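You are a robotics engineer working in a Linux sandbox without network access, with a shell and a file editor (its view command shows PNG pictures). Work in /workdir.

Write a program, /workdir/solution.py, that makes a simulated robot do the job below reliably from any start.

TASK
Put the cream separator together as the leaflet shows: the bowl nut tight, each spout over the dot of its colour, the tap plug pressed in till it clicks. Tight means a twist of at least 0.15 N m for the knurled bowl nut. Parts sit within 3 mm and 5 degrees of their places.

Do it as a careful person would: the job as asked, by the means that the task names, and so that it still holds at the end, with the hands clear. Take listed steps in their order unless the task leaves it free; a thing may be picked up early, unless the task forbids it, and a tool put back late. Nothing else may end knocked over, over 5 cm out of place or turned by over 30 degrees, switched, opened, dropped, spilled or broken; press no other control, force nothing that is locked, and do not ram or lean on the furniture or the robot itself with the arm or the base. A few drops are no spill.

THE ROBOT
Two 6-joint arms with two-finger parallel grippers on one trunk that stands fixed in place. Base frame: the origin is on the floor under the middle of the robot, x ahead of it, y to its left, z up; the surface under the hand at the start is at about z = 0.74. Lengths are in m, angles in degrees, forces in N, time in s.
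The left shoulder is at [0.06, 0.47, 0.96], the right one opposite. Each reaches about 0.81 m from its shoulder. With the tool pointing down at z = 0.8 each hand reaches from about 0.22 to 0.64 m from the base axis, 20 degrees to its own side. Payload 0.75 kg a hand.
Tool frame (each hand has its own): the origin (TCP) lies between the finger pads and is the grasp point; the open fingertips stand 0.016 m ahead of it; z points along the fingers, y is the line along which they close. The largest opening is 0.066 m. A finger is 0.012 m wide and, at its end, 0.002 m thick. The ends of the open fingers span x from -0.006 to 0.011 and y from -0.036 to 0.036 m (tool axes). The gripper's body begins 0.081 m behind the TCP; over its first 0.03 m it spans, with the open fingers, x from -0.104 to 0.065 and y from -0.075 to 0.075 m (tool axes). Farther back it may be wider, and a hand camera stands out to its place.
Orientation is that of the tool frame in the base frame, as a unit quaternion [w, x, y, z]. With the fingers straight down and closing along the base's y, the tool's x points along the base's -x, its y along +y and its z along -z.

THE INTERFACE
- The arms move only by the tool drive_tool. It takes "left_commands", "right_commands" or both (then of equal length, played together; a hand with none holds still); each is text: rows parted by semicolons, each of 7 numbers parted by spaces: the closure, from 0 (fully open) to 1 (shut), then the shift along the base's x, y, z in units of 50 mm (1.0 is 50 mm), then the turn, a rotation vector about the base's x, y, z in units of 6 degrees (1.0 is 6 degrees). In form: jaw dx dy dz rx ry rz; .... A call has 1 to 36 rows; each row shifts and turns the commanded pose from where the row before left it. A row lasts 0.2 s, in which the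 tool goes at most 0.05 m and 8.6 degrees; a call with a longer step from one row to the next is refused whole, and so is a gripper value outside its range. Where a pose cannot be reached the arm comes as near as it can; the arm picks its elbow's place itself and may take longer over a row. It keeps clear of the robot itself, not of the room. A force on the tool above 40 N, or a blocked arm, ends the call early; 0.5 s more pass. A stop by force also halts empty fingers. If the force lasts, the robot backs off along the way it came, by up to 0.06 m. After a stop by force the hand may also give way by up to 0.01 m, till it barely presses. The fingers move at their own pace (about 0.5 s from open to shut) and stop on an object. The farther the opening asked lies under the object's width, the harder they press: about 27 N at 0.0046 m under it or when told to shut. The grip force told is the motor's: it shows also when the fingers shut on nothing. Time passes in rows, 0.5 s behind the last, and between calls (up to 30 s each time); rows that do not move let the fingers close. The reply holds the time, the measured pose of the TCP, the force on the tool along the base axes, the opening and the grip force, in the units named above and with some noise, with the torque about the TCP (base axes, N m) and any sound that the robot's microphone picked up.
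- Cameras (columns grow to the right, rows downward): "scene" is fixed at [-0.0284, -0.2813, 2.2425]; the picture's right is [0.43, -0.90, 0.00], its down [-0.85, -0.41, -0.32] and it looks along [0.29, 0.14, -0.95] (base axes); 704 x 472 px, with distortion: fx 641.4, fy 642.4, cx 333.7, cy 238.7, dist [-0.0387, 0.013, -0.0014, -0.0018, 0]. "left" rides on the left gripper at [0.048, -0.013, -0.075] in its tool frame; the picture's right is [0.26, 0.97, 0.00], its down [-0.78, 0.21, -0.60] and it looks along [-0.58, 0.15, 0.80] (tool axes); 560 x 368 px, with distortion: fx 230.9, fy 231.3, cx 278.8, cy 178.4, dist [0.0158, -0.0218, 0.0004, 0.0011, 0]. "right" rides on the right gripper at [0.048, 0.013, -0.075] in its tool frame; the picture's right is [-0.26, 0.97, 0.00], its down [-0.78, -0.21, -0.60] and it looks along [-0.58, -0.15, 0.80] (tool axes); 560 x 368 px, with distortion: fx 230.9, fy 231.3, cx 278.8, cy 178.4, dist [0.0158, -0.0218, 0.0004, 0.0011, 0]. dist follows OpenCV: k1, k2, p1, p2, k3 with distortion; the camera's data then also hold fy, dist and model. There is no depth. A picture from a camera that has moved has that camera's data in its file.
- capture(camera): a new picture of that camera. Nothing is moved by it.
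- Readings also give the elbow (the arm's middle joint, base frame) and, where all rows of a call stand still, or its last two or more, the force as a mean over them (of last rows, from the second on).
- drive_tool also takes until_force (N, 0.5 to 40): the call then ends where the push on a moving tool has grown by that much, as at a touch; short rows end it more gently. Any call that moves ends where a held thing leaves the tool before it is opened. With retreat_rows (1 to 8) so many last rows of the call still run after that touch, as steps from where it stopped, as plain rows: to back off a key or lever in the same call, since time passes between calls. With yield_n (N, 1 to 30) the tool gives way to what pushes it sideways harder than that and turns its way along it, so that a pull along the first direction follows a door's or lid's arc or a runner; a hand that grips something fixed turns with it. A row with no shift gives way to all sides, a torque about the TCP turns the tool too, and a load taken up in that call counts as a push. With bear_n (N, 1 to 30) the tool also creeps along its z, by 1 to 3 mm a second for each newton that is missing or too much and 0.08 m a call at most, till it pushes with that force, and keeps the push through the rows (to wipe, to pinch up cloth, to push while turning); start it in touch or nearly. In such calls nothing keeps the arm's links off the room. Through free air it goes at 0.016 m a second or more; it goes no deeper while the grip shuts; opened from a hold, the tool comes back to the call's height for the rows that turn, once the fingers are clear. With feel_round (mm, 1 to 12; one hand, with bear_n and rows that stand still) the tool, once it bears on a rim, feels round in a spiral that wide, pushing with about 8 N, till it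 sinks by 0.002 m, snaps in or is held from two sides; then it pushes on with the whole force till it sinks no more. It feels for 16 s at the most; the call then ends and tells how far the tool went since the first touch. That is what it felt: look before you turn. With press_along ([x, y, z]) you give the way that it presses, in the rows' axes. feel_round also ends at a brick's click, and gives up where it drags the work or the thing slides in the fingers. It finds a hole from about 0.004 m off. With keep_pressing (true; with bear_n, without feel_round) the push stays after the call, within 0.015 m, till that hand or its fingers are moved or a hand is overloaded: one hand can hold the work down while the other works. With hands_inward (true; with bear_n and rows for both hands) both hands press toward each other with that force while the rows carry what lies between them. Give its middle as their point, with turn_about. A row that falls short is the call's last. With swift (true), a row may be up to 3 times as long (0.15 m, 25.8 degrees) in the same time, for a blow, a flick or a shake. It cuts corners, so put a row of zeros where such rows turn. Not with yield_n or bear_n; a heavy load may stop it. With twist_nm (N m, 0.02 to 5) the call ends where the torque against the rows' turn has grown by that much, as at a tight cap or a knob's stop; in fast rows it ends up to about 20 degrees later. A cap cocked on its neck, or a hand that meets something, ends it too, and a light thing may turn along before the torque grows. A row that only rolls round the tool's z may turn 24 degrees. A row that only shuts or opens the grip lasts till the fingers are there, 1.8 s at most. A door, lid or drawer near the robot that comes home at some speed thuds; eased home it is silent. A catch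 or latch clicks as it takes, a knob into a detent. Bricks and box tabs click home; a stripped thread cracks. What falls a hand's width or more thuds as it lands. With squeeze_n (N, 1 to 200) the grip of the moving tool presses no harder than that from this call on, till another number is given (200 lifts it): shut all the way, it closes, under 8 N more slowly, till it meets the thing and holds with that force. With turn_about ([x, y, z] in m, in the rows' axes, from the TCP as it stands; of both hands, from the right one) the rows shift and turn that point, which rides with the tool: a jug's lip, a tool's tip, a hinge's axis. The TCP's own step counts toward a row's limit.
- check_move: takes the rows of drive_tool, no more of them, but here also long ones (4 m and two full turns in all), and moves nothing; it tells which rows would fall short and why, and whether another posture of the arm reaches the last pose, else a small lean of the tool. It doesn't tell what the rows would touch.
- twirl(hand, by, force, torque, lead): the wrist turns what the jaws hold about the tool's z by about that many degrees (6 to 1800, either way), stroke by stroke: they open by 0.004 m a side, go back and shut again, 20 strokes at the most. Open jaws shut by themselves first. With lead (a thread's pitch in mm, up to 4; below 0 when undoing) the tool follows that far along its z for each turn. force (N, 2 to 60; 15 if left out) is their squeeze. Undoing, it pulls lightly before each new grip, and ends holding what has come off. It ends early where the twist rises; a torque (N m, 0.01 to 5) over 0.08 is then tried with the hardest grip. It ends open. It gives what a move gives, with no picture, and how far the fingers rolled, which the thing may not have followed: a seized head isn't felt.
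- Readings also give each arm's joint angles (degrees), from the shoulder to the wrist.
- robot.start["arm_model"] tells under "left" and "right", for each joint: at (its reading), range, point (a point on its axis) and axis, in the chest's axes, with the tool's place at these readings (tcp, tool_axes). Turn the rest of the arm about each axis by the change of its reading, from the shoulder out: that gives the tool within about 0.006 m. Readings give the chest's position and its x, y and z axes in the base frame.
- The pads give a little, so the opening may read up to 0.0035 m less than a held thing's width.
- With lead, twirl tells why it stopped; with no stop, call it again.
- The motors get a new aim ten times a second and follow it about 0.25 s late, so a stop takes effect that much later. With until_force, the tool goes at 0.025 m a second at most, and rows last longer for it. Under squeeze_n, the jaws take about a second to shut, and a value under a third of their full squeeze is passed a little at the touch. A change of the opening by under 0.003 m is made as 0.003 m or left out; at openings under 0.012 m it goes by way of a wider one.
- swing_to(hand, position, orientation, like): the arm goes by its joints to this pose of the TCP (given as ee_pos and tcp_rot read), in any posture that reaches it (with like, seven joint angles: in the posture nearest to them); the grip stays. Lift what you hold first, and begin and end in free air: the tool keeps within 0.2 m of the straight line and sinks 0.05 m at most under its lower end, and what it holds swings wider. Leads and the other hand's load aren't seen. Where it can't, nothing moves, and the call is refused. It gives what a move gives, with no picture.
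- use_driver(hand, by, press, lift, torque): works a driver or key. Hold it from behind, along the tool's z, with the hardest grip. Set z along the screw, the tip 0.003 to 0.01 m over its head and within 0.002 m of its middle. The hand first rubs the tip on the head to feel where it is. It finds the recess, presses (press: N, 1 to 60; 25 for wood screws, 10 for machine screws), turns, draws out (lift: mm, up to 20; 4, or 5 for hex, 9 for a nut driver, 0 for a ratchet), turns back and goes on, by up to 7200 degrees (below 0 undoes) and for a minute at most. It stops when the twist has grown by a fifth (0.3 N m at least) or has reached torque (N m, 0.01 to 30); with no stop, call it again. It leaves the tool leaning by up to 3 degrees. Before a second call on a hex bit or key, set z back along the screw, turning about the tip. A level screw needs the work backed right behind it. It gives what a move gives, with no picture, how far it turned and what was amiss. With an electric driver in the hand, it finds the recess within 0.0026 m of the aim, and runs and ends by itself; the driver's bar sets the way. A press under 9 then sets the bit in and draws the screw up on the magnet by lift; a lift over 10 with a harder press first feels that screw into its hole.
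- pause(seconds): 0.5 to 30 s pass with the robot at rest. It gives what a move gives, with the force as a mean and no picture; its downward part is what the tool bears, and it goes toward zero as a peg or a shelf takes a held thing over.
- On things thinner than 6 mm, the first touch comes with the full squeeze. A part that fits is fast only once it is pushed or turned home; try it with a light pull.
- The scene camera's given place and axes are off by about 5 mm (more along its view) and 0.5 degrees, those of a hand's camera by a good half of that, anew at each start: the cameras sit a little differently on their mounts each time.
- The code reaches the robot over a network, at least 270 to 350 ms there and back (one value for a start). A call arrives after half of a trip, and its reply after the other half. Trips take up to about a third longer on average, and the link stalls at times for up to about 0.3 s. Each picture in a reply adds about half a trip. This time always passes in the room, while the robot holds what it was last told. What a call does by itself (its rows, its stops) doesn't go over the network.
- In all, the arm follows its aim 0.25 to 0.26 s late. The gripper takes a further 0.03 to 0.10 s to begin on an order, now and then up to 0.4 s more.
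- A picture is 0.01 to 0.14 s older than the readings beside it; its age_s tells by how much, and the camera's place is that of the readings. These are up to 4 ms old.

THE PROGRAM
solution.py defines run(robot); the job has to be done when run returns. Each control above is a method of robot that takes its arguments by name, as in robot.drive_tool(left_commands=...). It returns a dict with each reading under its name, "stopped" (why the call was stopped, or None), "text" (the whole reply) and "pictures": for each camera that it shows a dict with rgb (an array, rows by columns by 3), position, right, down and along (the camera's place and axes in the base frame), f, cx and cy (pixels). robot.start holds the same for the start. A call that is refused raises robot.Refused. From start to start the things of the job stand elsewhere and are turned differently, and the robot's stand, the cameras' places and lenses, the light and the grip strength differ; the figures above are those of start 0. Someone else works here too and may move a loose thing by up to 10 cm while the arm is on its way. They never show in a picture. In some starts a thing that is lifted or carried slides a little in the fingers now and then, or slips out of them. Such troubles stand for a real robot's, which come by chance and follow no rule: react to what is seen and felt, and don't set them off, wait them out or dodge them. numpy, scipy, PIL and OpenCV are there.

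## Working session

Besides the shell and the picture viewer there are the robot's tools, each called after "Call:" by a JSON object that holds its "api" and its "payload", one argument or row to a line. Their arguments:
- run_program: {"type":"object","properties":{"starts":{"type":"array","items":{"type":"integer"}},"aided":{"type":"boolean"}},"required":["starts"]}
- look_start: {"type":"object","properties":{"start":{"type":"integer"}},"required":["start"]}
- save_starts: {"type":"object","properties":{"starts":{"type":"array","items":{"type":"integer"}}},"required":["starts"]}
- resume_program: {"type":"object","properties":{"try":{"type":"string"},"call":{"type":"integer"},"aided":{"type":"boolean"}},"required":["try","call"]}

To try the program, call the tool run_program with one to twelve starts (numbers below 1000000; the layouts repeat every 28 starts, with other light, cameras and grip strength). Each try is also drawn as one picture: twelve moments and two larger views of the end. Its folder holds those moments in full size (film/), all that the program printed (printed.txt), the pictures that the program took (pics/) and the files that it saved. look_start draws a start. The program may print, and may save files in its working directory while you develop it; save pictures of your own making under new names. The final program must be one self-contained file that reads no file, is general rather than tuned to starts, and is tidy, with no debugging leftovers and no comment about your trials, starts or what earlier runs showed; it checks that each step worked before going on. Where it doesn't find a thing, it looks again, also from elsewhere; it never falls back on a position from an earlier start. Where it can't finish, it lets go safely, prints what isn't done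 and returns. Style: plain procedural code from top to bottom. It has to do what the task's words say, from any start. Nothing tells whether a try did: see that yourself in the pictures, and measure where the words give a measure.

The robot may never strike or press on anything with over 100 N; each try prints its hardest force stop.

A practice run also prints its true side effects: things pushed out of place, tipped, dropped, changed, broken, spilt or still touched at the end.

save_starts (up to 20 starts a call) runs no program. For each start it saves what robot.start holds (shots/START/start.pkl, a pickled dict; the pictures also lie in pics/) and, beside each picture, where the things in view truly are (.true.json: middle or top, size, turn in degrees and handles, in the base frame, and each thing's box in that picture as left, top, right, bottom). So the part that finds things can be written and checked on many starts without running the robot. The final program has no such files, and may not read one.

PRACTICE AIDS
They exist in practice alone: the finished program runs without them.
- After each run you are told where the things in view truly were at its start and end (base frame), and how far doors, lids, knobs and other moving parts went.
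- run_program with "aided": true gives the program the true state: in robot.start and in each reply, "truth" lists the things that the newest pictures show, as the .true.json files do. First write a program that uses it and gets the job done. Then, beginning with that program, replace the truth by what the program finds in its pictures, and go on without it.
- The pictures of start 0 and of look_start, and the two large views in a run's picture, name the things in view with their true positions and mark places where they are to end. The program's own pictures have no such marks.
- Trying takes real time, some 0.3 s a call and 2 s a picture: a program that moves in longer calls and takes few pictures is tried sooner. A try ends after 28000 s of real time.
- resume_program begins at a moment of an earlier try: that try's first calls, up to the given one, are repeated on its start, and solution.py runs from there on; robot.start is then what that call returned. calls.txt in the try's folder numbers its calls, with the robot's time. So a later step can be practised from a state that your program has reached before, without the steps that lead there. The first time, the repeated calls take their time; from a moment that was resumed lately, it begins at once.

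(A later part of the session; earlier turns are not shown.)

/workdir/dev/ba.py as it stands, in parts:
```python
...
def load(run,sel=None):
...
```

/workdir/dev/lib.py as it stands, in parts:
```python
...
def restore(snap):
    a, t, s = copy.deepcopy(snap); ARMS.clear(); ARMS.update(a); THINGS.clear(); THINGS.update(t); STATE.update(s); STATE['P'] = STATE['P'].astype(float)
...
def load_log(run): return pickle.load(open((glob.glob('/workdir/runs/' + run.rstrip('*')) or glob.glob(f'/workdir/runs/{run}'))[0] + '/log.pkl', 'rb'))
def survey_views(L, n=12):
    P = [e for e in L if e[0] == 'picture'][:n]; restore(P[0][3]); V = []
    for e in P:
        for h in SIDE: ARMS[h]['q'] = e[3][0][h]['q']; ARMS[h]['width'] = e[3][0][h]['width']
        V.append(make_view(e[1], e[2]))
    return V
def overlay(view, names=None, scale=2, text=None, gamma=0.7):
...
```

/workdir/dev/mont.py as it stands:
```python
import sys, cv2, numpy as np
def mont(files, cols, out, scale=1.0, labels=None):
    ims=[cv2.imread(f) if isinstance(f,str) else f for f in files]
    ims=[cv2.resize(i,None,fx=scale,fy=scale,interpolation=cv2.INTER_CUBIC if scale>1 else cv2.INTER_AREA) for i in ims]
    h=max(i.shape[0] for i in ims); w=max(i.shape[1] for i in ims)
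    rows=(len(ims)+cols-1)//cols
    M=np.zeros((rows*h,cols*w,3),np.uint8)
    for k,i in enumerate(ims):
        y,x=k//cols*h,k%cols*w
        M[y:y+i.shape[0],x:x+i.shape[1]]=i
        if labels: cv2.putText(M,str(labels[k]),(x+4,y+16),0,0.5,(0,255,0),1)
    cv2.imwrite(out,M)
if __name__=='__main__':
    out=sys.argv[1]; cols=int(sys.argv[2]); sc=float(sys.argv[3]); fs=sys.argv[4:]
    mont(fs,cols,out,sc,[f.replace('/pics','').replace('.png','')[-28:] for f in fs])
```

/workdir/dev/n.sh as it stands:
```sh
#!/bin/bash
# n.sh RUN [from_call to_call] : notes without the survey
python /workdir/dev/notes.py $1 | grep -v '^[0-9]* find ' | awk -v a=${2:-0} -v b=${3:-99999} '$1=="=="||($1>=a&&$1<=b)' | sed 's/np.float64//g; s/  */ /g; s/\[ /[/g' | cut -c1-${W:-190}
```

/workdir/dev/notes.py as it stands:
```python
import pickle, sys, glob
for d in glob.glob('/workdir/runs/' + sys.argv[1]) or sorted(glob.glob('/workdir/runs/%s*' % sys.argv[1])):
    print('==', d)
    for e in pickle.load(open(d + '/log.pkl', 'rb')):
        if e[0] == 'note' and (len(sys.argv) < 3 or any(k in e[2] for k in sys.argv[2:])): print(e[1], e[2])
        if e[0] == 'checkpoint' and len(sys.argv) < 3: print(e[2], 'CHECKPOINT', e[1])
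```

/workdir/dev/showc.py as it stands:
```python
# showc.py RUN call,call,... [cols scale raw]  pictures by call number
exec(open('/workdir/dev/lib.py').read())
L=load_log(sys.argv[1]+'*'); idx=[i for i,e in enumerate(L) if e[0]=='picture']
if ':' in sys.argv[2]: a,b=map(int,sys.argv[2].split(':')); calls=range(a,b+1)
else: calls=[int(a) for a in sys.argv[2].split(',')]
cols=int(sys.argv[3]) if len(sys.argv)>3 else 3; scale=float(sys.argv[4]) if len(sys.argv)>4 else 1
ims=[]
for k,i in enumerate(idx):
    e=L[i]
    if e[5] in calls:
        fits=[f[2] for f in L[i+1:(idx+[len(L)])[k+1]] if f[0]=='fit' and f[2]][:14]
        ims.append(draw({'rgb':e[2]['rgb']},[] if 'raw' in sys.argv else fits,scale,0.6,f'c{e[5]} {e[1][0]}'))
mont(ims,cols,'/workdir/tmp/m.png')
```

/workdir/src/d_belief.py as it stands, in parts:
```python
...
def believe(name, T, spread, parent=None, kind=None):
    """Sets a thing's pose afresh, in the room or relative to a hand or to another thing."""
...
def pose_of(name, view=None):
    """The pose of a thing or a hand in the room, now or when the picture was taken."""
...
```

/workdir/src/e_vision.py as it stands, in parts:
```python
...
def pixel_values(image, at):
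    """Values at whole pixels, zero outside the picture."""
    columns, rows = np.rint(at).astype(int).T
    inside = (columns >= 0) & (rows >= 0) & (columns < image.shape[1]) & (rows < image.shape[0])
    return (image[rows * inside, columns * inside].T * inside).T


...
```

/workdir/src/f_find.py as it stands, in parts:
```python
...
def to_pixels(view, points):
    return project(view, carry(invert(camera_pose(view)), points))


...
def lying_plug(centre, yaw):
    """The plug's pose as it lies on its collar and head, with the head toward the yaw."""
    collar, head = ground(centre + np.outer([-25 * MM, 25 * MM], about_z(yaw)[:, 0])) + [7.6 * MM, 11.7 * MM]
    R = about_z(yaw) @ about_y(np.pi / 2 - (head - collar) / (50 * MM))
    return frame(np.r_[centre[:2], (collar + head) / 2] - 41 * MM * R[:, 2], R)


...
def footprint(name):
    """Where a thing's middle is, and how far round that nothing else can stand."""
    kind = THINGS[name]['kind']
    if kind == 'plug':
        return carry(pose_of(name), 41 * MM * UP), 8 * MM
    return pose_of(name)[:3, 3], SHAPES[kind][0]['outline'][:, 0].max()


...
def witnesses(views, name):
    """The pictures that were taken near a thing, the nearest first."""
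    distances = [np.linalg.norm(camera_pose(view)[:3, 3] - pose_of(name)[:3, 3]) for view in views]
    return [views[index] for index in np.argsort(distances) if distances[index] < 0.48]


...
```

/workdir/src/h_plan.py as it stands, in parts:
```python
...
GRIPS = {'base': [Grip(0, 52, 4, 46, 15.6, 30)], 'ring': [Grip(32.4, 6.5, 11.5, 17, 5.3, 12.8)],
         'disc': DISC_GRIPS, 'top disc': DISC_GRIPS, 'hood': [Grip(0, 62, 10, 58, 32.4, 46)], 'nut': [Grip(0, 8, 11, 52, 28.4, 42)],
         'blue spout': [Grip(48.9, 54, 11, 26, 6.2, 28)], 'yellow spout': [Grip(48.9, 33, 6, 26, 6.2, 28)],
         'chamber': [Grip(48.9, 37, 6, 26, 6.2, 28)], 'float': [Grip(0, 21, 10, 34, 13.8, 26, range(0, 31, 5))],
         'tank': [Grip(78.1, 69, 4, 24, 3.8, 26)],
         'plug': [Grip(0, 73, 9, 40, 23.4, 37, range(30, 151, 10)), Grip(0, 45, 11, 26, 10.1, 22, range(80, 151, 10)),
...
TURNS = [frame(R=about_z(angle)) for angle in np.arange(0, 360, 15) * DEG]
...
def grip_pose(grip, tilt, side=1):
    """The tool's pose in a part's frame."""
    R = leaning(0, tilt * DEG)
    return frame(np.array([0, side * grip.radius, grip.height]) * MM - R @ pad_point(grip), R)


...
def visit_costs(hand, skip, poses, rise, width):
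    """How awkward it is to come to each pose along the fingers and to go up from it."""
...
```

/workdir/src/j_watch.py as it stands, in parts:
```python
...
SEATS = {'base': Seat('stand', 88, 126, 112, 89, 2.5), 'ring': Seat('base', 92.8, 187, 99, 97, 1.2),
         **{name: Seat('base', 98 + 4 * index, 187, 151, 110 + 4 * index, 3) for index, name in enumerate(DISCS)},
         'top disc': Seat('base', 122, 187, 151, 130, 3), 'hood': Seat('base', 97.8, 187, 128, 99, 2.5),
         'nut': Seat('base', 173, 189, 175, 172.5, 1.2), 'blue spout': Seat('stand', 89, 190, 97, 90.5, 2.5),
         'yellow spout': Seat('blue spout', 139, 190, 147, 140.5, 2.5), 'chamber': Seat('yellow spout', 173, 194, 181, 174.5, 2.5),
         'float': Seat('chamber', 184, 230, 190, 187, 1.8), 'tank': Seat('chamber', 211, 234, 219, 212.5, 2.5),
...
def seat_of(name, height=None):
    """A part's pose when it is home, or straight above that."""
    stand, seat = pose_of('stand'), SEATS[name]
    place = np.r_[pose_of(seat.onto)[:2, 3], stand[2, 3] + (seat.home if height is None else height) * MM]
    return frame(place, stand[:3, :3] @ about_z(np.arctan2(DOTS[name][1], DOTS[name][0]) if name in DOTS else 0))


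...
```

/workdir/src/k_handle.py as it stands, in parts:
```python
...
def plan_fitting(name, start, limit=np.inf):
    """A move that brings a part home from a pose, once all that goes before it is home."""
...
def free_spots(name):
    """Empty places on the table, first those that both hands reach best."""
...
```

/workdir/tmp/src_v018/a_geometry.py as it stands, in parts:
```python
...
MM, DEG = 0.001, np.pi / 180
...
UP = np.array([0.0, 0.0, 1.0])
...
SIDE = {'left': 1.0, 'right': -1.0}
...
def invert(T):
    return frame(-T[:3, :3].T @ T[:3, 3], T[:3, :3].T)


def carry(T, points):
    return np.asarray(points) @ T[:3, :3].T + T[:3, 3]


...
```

View /workdir/tmp/m.png

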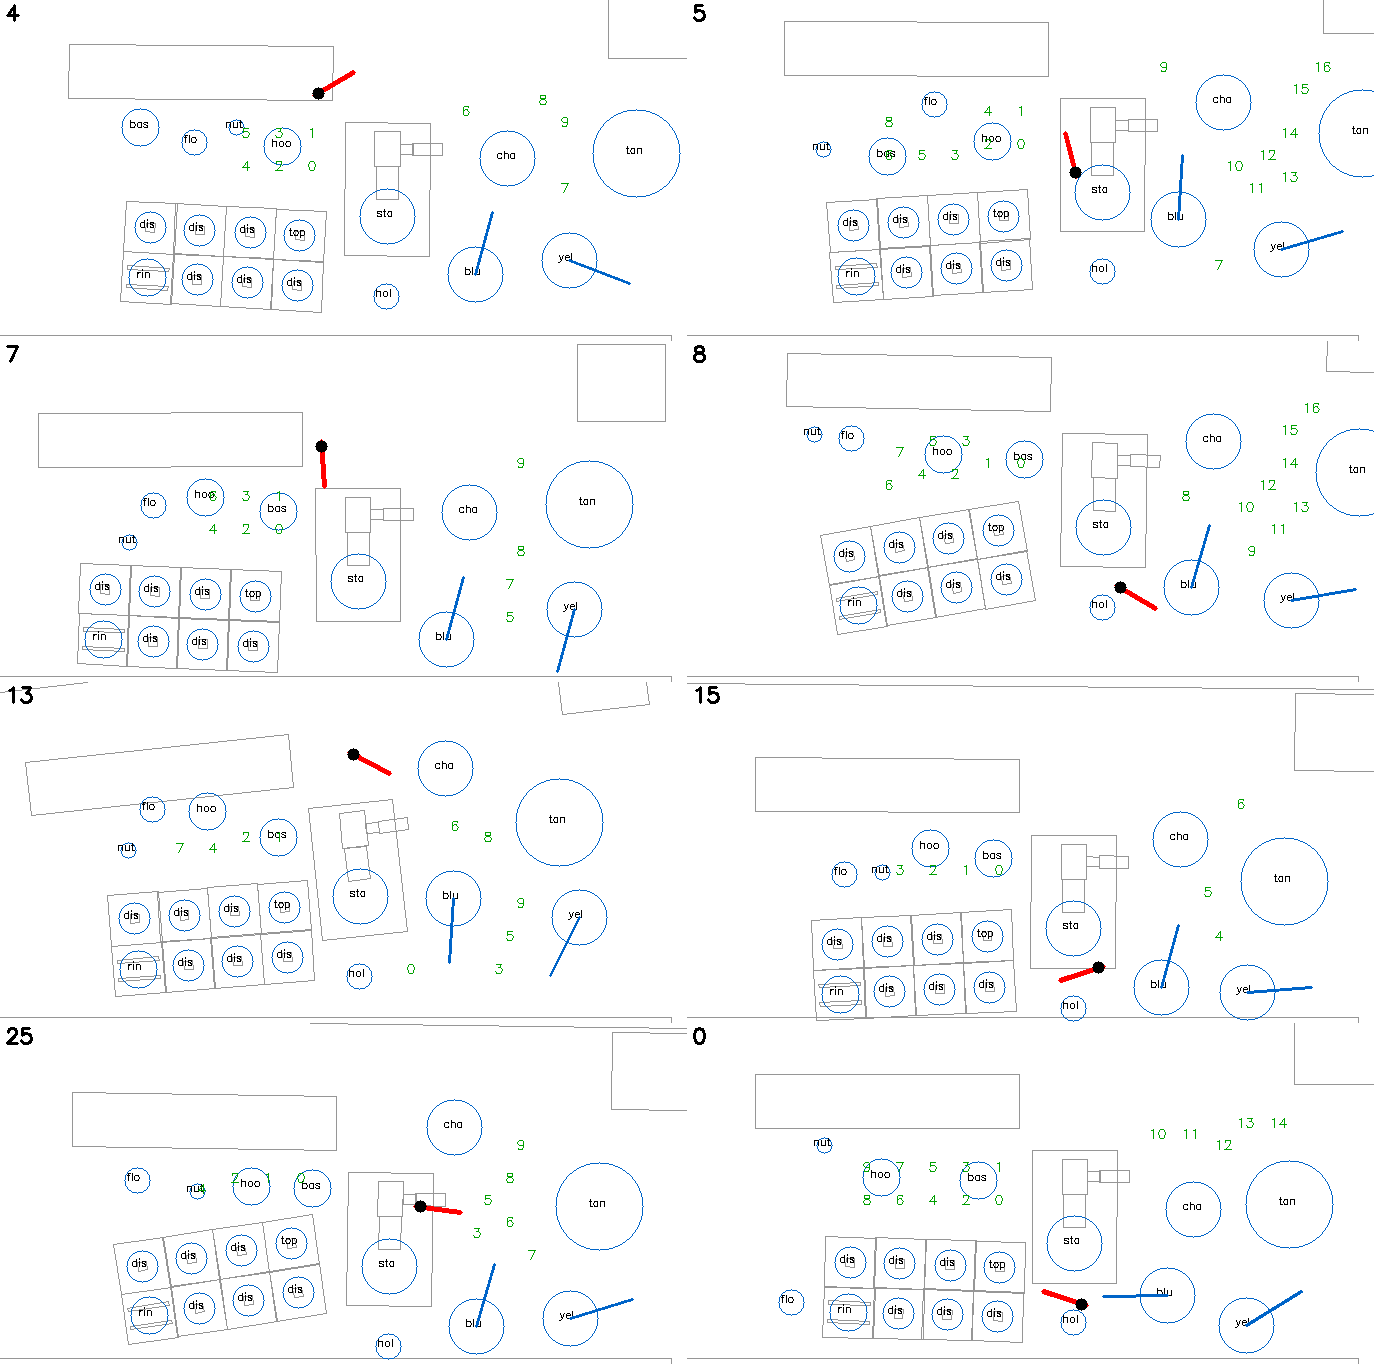

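```bash
cd /workdir; cat > dev/t30.py <<'EOF'
exec(open('/workdir/dev/lib.py').read())
for n in sys.argv[1].split(','):
    restore(pickle.load(open('/workdir/tmp/snap_%s.pkl'%n,'rb')))
    R=pose_of('stand')[:3,:3]; print('==',n,'stand yaw %.1f'%(np.arctan2(R[1,0],R[0,0])/DEG), (pose_of('plug')[:3,3]*1000).round(), (carry(pose_of('plug'),.073*UP)*1000).round())
    for name in list(SEATS)[:11]: believe(name,invert(pose_of('stand'))@seat_of(name),np.zeros(6),'stand')
    for grip in GRIPS['plug']:
        for hand in SIDE:
            out=[]
            for tilt in grip.tilts:
                c=min(visit_costs(hand,['plug'],[pose_of('plug')@w@grip_pose(grip,s*tilt) for w in TURNS],0.05,grip.opening*MM).min() for s in (1,-1))
                if c<np.inf: out.append('%d:%.1f'%(tilt,c))
            if out: print('  pick',grip.height,hand,' '.join(out))
    if len(sys.argv)>2:
      for i,spot in enumerate(free_spots('plug')):
        out=[]
        for yaw in range(0,360,45):
            p=plan_fitting('plug',lying_plug(spot,yaw*DEG)); out.append('%s%d@%d:%.1f'%(p['hand'][0],p['tilt'],p['grip'].height,p['cost']) if p else '-')
        print('  onward',i,(spot[:2]*100).round(),' '.join(out))
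EOF
python dev/t30.py 4,5,7,13,15,25; python dev/t30.py 8 o
```

```text
== 4 stand yaw -0.4 [668. -42. 745.] [630.  21. 751.]
== 5 stand yaw -0.2 [557. -87. 752.] [ 487. -106.  761.]
== 7 stand yaw 0.2 [536.  10. 747.] [608.  15. 738.]
== 13 stand yaw 6.2 [ 633. -108.  748.] [668. -44. 745.]
== 15 stand yaw -0.4 [258. -80. 745.] [ 281. -148.  756.]
== 25 stand yaw -0.8 [ 455. -237.  743.] [ 466. -165.  746.]
== 8 stand yaw -0.9 [ 314. -251.  745.] [ 351. -188.  748.]
  pick 73 right 90:2.0 100:2.6
  pick 45 right 80:3.2 90:1.6 100:3.2
  pick 27 right 60:4.2 70:3.9 80:1.9
  onward 0 [57.  0.] - - - - r50@73:4.3 - - -
  onward 1 [57.  6.] - - l70@73:6.8 l70@73:8.0 l70@73:6.6 - - -
  onward 2 [55. 12.] - l70@73:6.8 l70@73:5.3 l70@73:6.2 l70@73:5.5 l70@73:6.4 - -
  onward 3 [61. 10.] - - l70@73:6.9 l70@73:6.7 l70@73:7.3 - - -
  onward 4 [55. 18.] - l70@73:6.4 l70@73:5.0 l70@73:5.9 l70@73:5.4 l70@73:5.1 l70@73:7.0 -
  onward 5 [61. 16.] - - l70@73:6.5 l70@73:6.1 l70@73:5.8 l70@73:6.6 - -
  onward 6 [53. 24.] - l70@73:5.2 l70@73:4.8 l70@73:5.6 l70@73:5.4 l70@73:4.8 l70@73:5.4 -
  onward 7 [59. 22.] - - l70@73:5.2 l70@73:5.7 l70@73:5.6 l70@73:5.2 - -
  onward 8 [ 51. -30.] r70@73:4.1 - - - r40@73:3.0 r50@73:1.8 r50@73:1.0 r60@73:1.7
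  onward 9 [ 41. -42.] r50@73:1.3 r50@73:1.1 r-60@73:2.6 r50@73:1.0 r60@73:3.4 r50@73:1.3 r50@73:0.9 r50@73:1.0
  onward 10 [ 49. -40.] r60@73:2.3 r60@73:1.8 r70@73:3.2 r-60@73:2.2 r50@73:3.1 r50@73:1.3 r50@73:1.0 r50@73:1.5
  onward 11 [ 45. -46.] r60@73:1.6 r50@73:1.3 r50@73:1.0 r50@73:1.0 r50@73:3.7 r50@73:1.1 r50@73:0.9 r50@73:1.2
  onward 12 [ 53. -44.] r70@73:2.9 r70@73:2.5 r50@73:1.2 r50@73:1.0 r50@73:3.5 r50@73:1.1 r50@73:1.0 r60@73:2.2
  onward 13 [ 49. -50.] r60@73:2.2 r60@73:1.6 r50@73:1.0 r50@73:1.1 r50@73:3.4 r50@73:1.0 r50@73:1.0 r60@73:1.7
  onward 14 [ 57. -48.] - r70@73:3.5 r50@73:1.2 r50@73:1.0 r50@73:3.7 r50@73:1.0 r50@73:1.3 r70@73:3.7
  onward 15 [ 63. -48.] - - r60@73:2.6 r50@73:1.1 r-60@73:2.6 r50@73:1.1 r50@73:2.7 -
  onward 16 [ 67. -52.] - - r60@73:3.3 r50@73:1.3 r-60@73:2.2 r50@73:1.2 r70@73:4.3 -
```

```bash
cd /workdir; cat dev/t26.py; cat > dev/t31.py <<'EOF'
# crops of a thing in the survey views with the final belief drawn in
exec(open('/workdir/dev/lib.py').read())
name=sys.argv[2]; ims=[]; R=int(sys.argv[3]); K=int(sys.argv[4])
for n in sys.argv[1].split(','):
    L=load_log(sorted(glob.glob('/workdir/runs/01[89]_start%s'%n))[-1].split('/')[-1]); V=survey_views(L)
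    restore(pickle.load(open('/workdir/tmp/snap_%s.pkl'%n,'rb')))
    c=footprint(name)[0]; W=[v for v in witnesses(V,name) if pixel_values(np.ones(v['size']),to_pixels(v,c[None]))[0]][:K]
    for v in W:
        S=3 if R<60 else 1.5
        im=overlay(v,[name],S,gamma=0.55); u=(np.array(v['size'][::-1])-to_pixels(v,c[None])[0])*S
        im=cv2.getRectSubPix(im,(int(2*R*S),int(2*R*S)),(float(u[0]),float(u[1]))); cv2.putText(im,n+v['hand'][0],(3,16),0,0.6,(0,255,255),2); ims.append(im)
    ims+=[ims[-1]*0]*(K-len(W))
mont(ims,K,'/workdir/tmp/m.png')
EOF
python dev/t31.py 7,13,25,4 plug 45 4; cp tmp/m.png tmp/m1.png; python dev/t31.py 13 stand 110 4
```

```text
# plans of all parts on logged surveys
exec(open('/workdir/dev/lib.py').read())
for run in sys.argv[2:]:
    L=load_log(run); V=survey_views(L,max(12,len([e for e in L if e[0]=='picture'])-1) if run.startswith('019') else 12); THINGS.clear(); STATE['P']=STATE['P'][:50,:50]; STATE['rack']=[]; LOG.clear(); learn_table_colour(V[:12])
    find_all(V); note_rack(); pickle.dump(snapshot(),open('/workdir/tmp/snap_%s.pkl'%run.split('start')[1],'wb'))
    print(run,[n for n in THINGS if not known(n)],'z',np.round([(pose_of(n)[2,3]-TABLE)/MM for n in ('stand','tank','hood')],1),flush=True)
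```

View /workdir/tmp/m1.png

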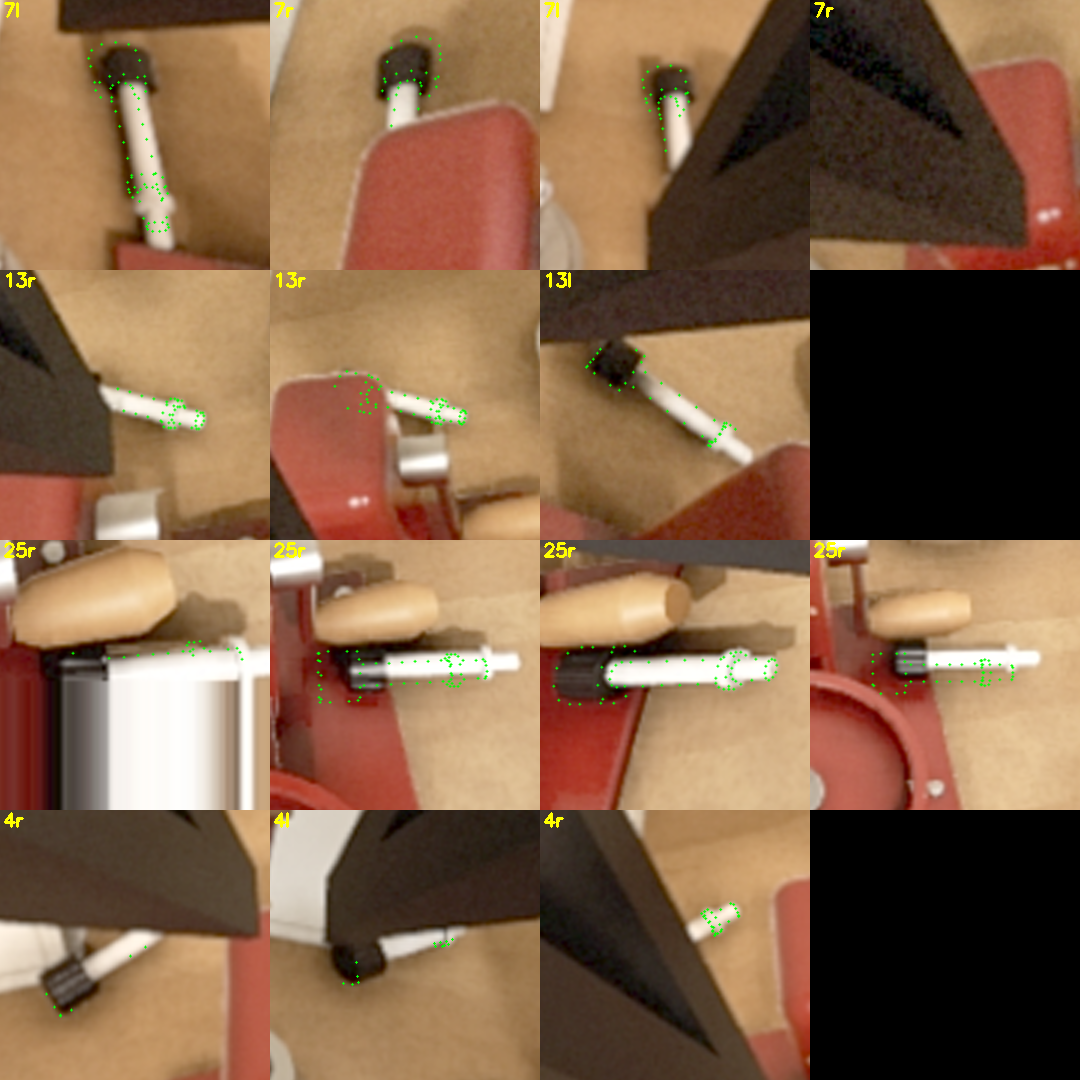

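View /workdir/tmp/m.png

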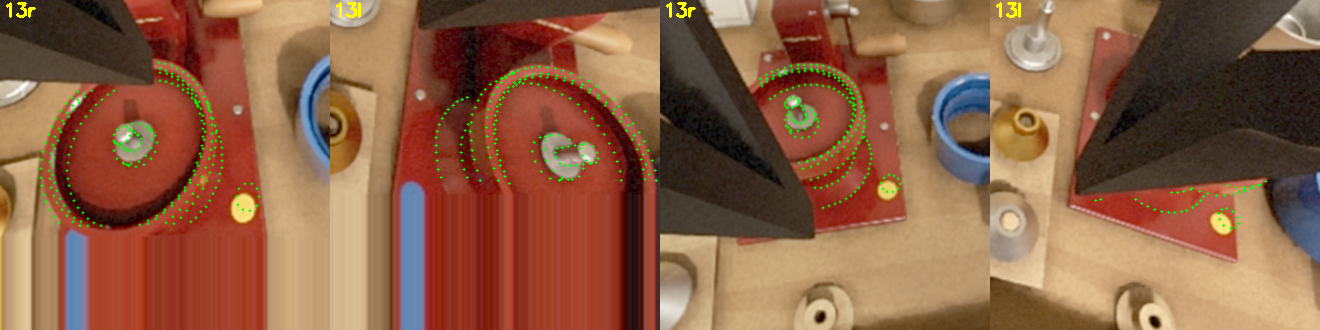

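```bash
cd /workdir; for n in 0 8 23 5 17 7 2 18 27; do echo "== $n"; W=150 dev/n.sh 018_start$n | grep -E 'float' | grep -E 'plan|TROUBLE|sight|inspect' | head -6; done
```

```text
== 0
151 plan float left 35 4.15
161 sight float 0.64 moved [0.4 0. -0.7 -0.3 0.6 0.2] [None, None, None, None] w 12.40
163 sight float 0.67 moved [-0.1 -0.2 0.3 0.5 -0.4 -0.3] [None, None, None, 0.7] w 12.40
167 sight float 0.65 moved [-0.2 -0.1 0.4 0.3 -0.5 -0.3] [None, None, None, 0.7] w 12.40
173 inspect r float 0.70 [None, 0.78, 0.83, 0.71] [1.3 2.7 3.9 0. ] [(1.4), (0.2)]
175 inspect l float 0.58 [None, 0.79, 0.77, 0.61] [0.9 3.9 1. 0. ] [(1.3), (-0.1)]
== 8
== 23
== 5
== 17
== 7
== 2
== 18
105 plan float left 15 0.79
115 sight float 0.77 moved [-0.7 -0.1 -0.2 -0. 0.4 0.1] [None, None, None, None] w 12.70
117 sight float 0.71 moved [-0. -0.1 0.1 0.7 -0. -0.3] [None, None, None, 0.77] w 12.70
121 sight float 0.77 moved [-0.1 0. 0.1 -0.2 -0.2 0.1] [None, None, None, 0.76] w 12.70
127 inspect r float 0.65 [None, None, 0.81, 0.6] [0.8 1.3 3.3 0. ] [(0.6), (-0.0)]
129 inspect l float 0.60 [0.76, 0.76, 0.78, 0.71] [0.4 1.6 3.1 0. ] [(1.1), (0.1)]
== 27
```

```bash
cd /workdir; W=170 dev/n.sh 018_start0 151 200 | head -20; for n in 8 23 5 17 7 2 27 13 15 24; do echo "== $n" $(W=110 dev/n.sh 018_start$n | tail -2); done; python dev/showc.py 018_start0 161,163,165,167,169,171,173,175 4 0.7
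```

```text
== /workdir/runs/018_start0
151 inspect r chamber 0.72 [None, 0.66, 0.75] [0.6 1.4 0.2 0. ] [(1.4), (0.1)]
151 DONE chamber [('skim milk ', [0.384, -0.075], [0.829, 0.887], 130.0, 0), ('cream spou', [0.389, -0.126], [0.879, 0.921], -122.0, 0), ('float cham', [0.406, -0.099], [
151 CHECKPOINT chamber
151 plan float left 35 4.15
151 post right 7 [-inf 7.7 -inf -inf -inf -inf -inf 7.7 -inf -inf -inf -inf -inf 7.3 -inf -inf]
155 take look float 0.64 [-1.1 -2.8 0.5 -0.1 -0.1 -0. ]
157 take look float 0.65 [-0.4 0.2 0.3 -0.3 -0.1 -0. ]
159 closed [-1. 0.1 0.1] after [-0.9 -0.3 0.2] width 12.40 26.50
161 hunted
161 sight float 0.64 moved [0.4 0. -0.7 -0.3 0.6 0.2] [None, None, None, None] w 12.40
163 sight float 0.67 moved [-0.1 -0.2 0.3 0.5 -0.4 -0.3] [None, None, None, 0.7] w 12.40
164 watch r float 0.63 [None, 0.74, 0.81, 0.68] [4.4 51.7 1.2 0. ] [4.6 51.2 1.2 0. ]
167 sight float 0.65 moved [-0.2 -0.1 0.4 0.3 -0.5 -0.3] [None, None, None, 0.7] w 12.40
168 watch r float 0.63 [None, 0.77, 0.82, 0.74] [1.2 7.8 0.5 0. ] [1.3 8. 0.5 0. ]
169 down to 2.00 [1.5 0.8 3.8] [2.2, -3.6, 5.4]
170 watch r float 0.59 [None, 0.76, 0.81, 0.73] [1.7 3.9 0.2 0. ] [1.7 3.8 0.1 0. ]
172 post right 0 [8.2 8. -inf -inf -inf -inf -inf 7.9 -inf -inf -inf -inf -inf 7.3 8. -inf]
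173 inspect r float 0.70 [None, 0.78, 0.83, 0.71] [1.3 2.7 3.9 0. ] [(1.4), (0.2)]
173 post left 8 [-inf 7.8 8.5 -inf 7.6 8.4 -inf 7.8 8.6 -inf 6.9 -inf -inf -inf -inf -inf]
== 8 46 search chamber right [380. -250. 1000.] 46 CRASH Traceback (most recent call last):
== 23 49 hunted 49 TROUBLE blue spout it does not show in the hand
== 5 46 search plug left [380. 420. 1000.] 46 CRASH Traceback (most recent call last):
== 17 42 hunted 42 TROUBLE blue spout it does not show in the hand
== 7 65 plan yellow spout right 20 0.92 65 TROUBLE yellow spout there is no place to watch from
== 2 44 hunted 44 TROUBLE blue spout it does not show in the hand
== 27 66 watch r blue spout 0.65 [0.64] [0.8 0.3 0.3 -177.5] [0.8 0.3 0.3 -177.4] 68 CRASH Traceback (most recent call last):
== 13 42 hunted 42 TROUBLE blue spout it does not show in the hand
== 15 177 inspect r float 0.53 [None, 0.83, 0.81, 0.66] [0.8 2. 3.6 0. ] [(0.1), (-0.6)] 177 TROUBLE float it does not sit right
== 24 142 hunted 142 TROUBLE float it does not show in the hand
```

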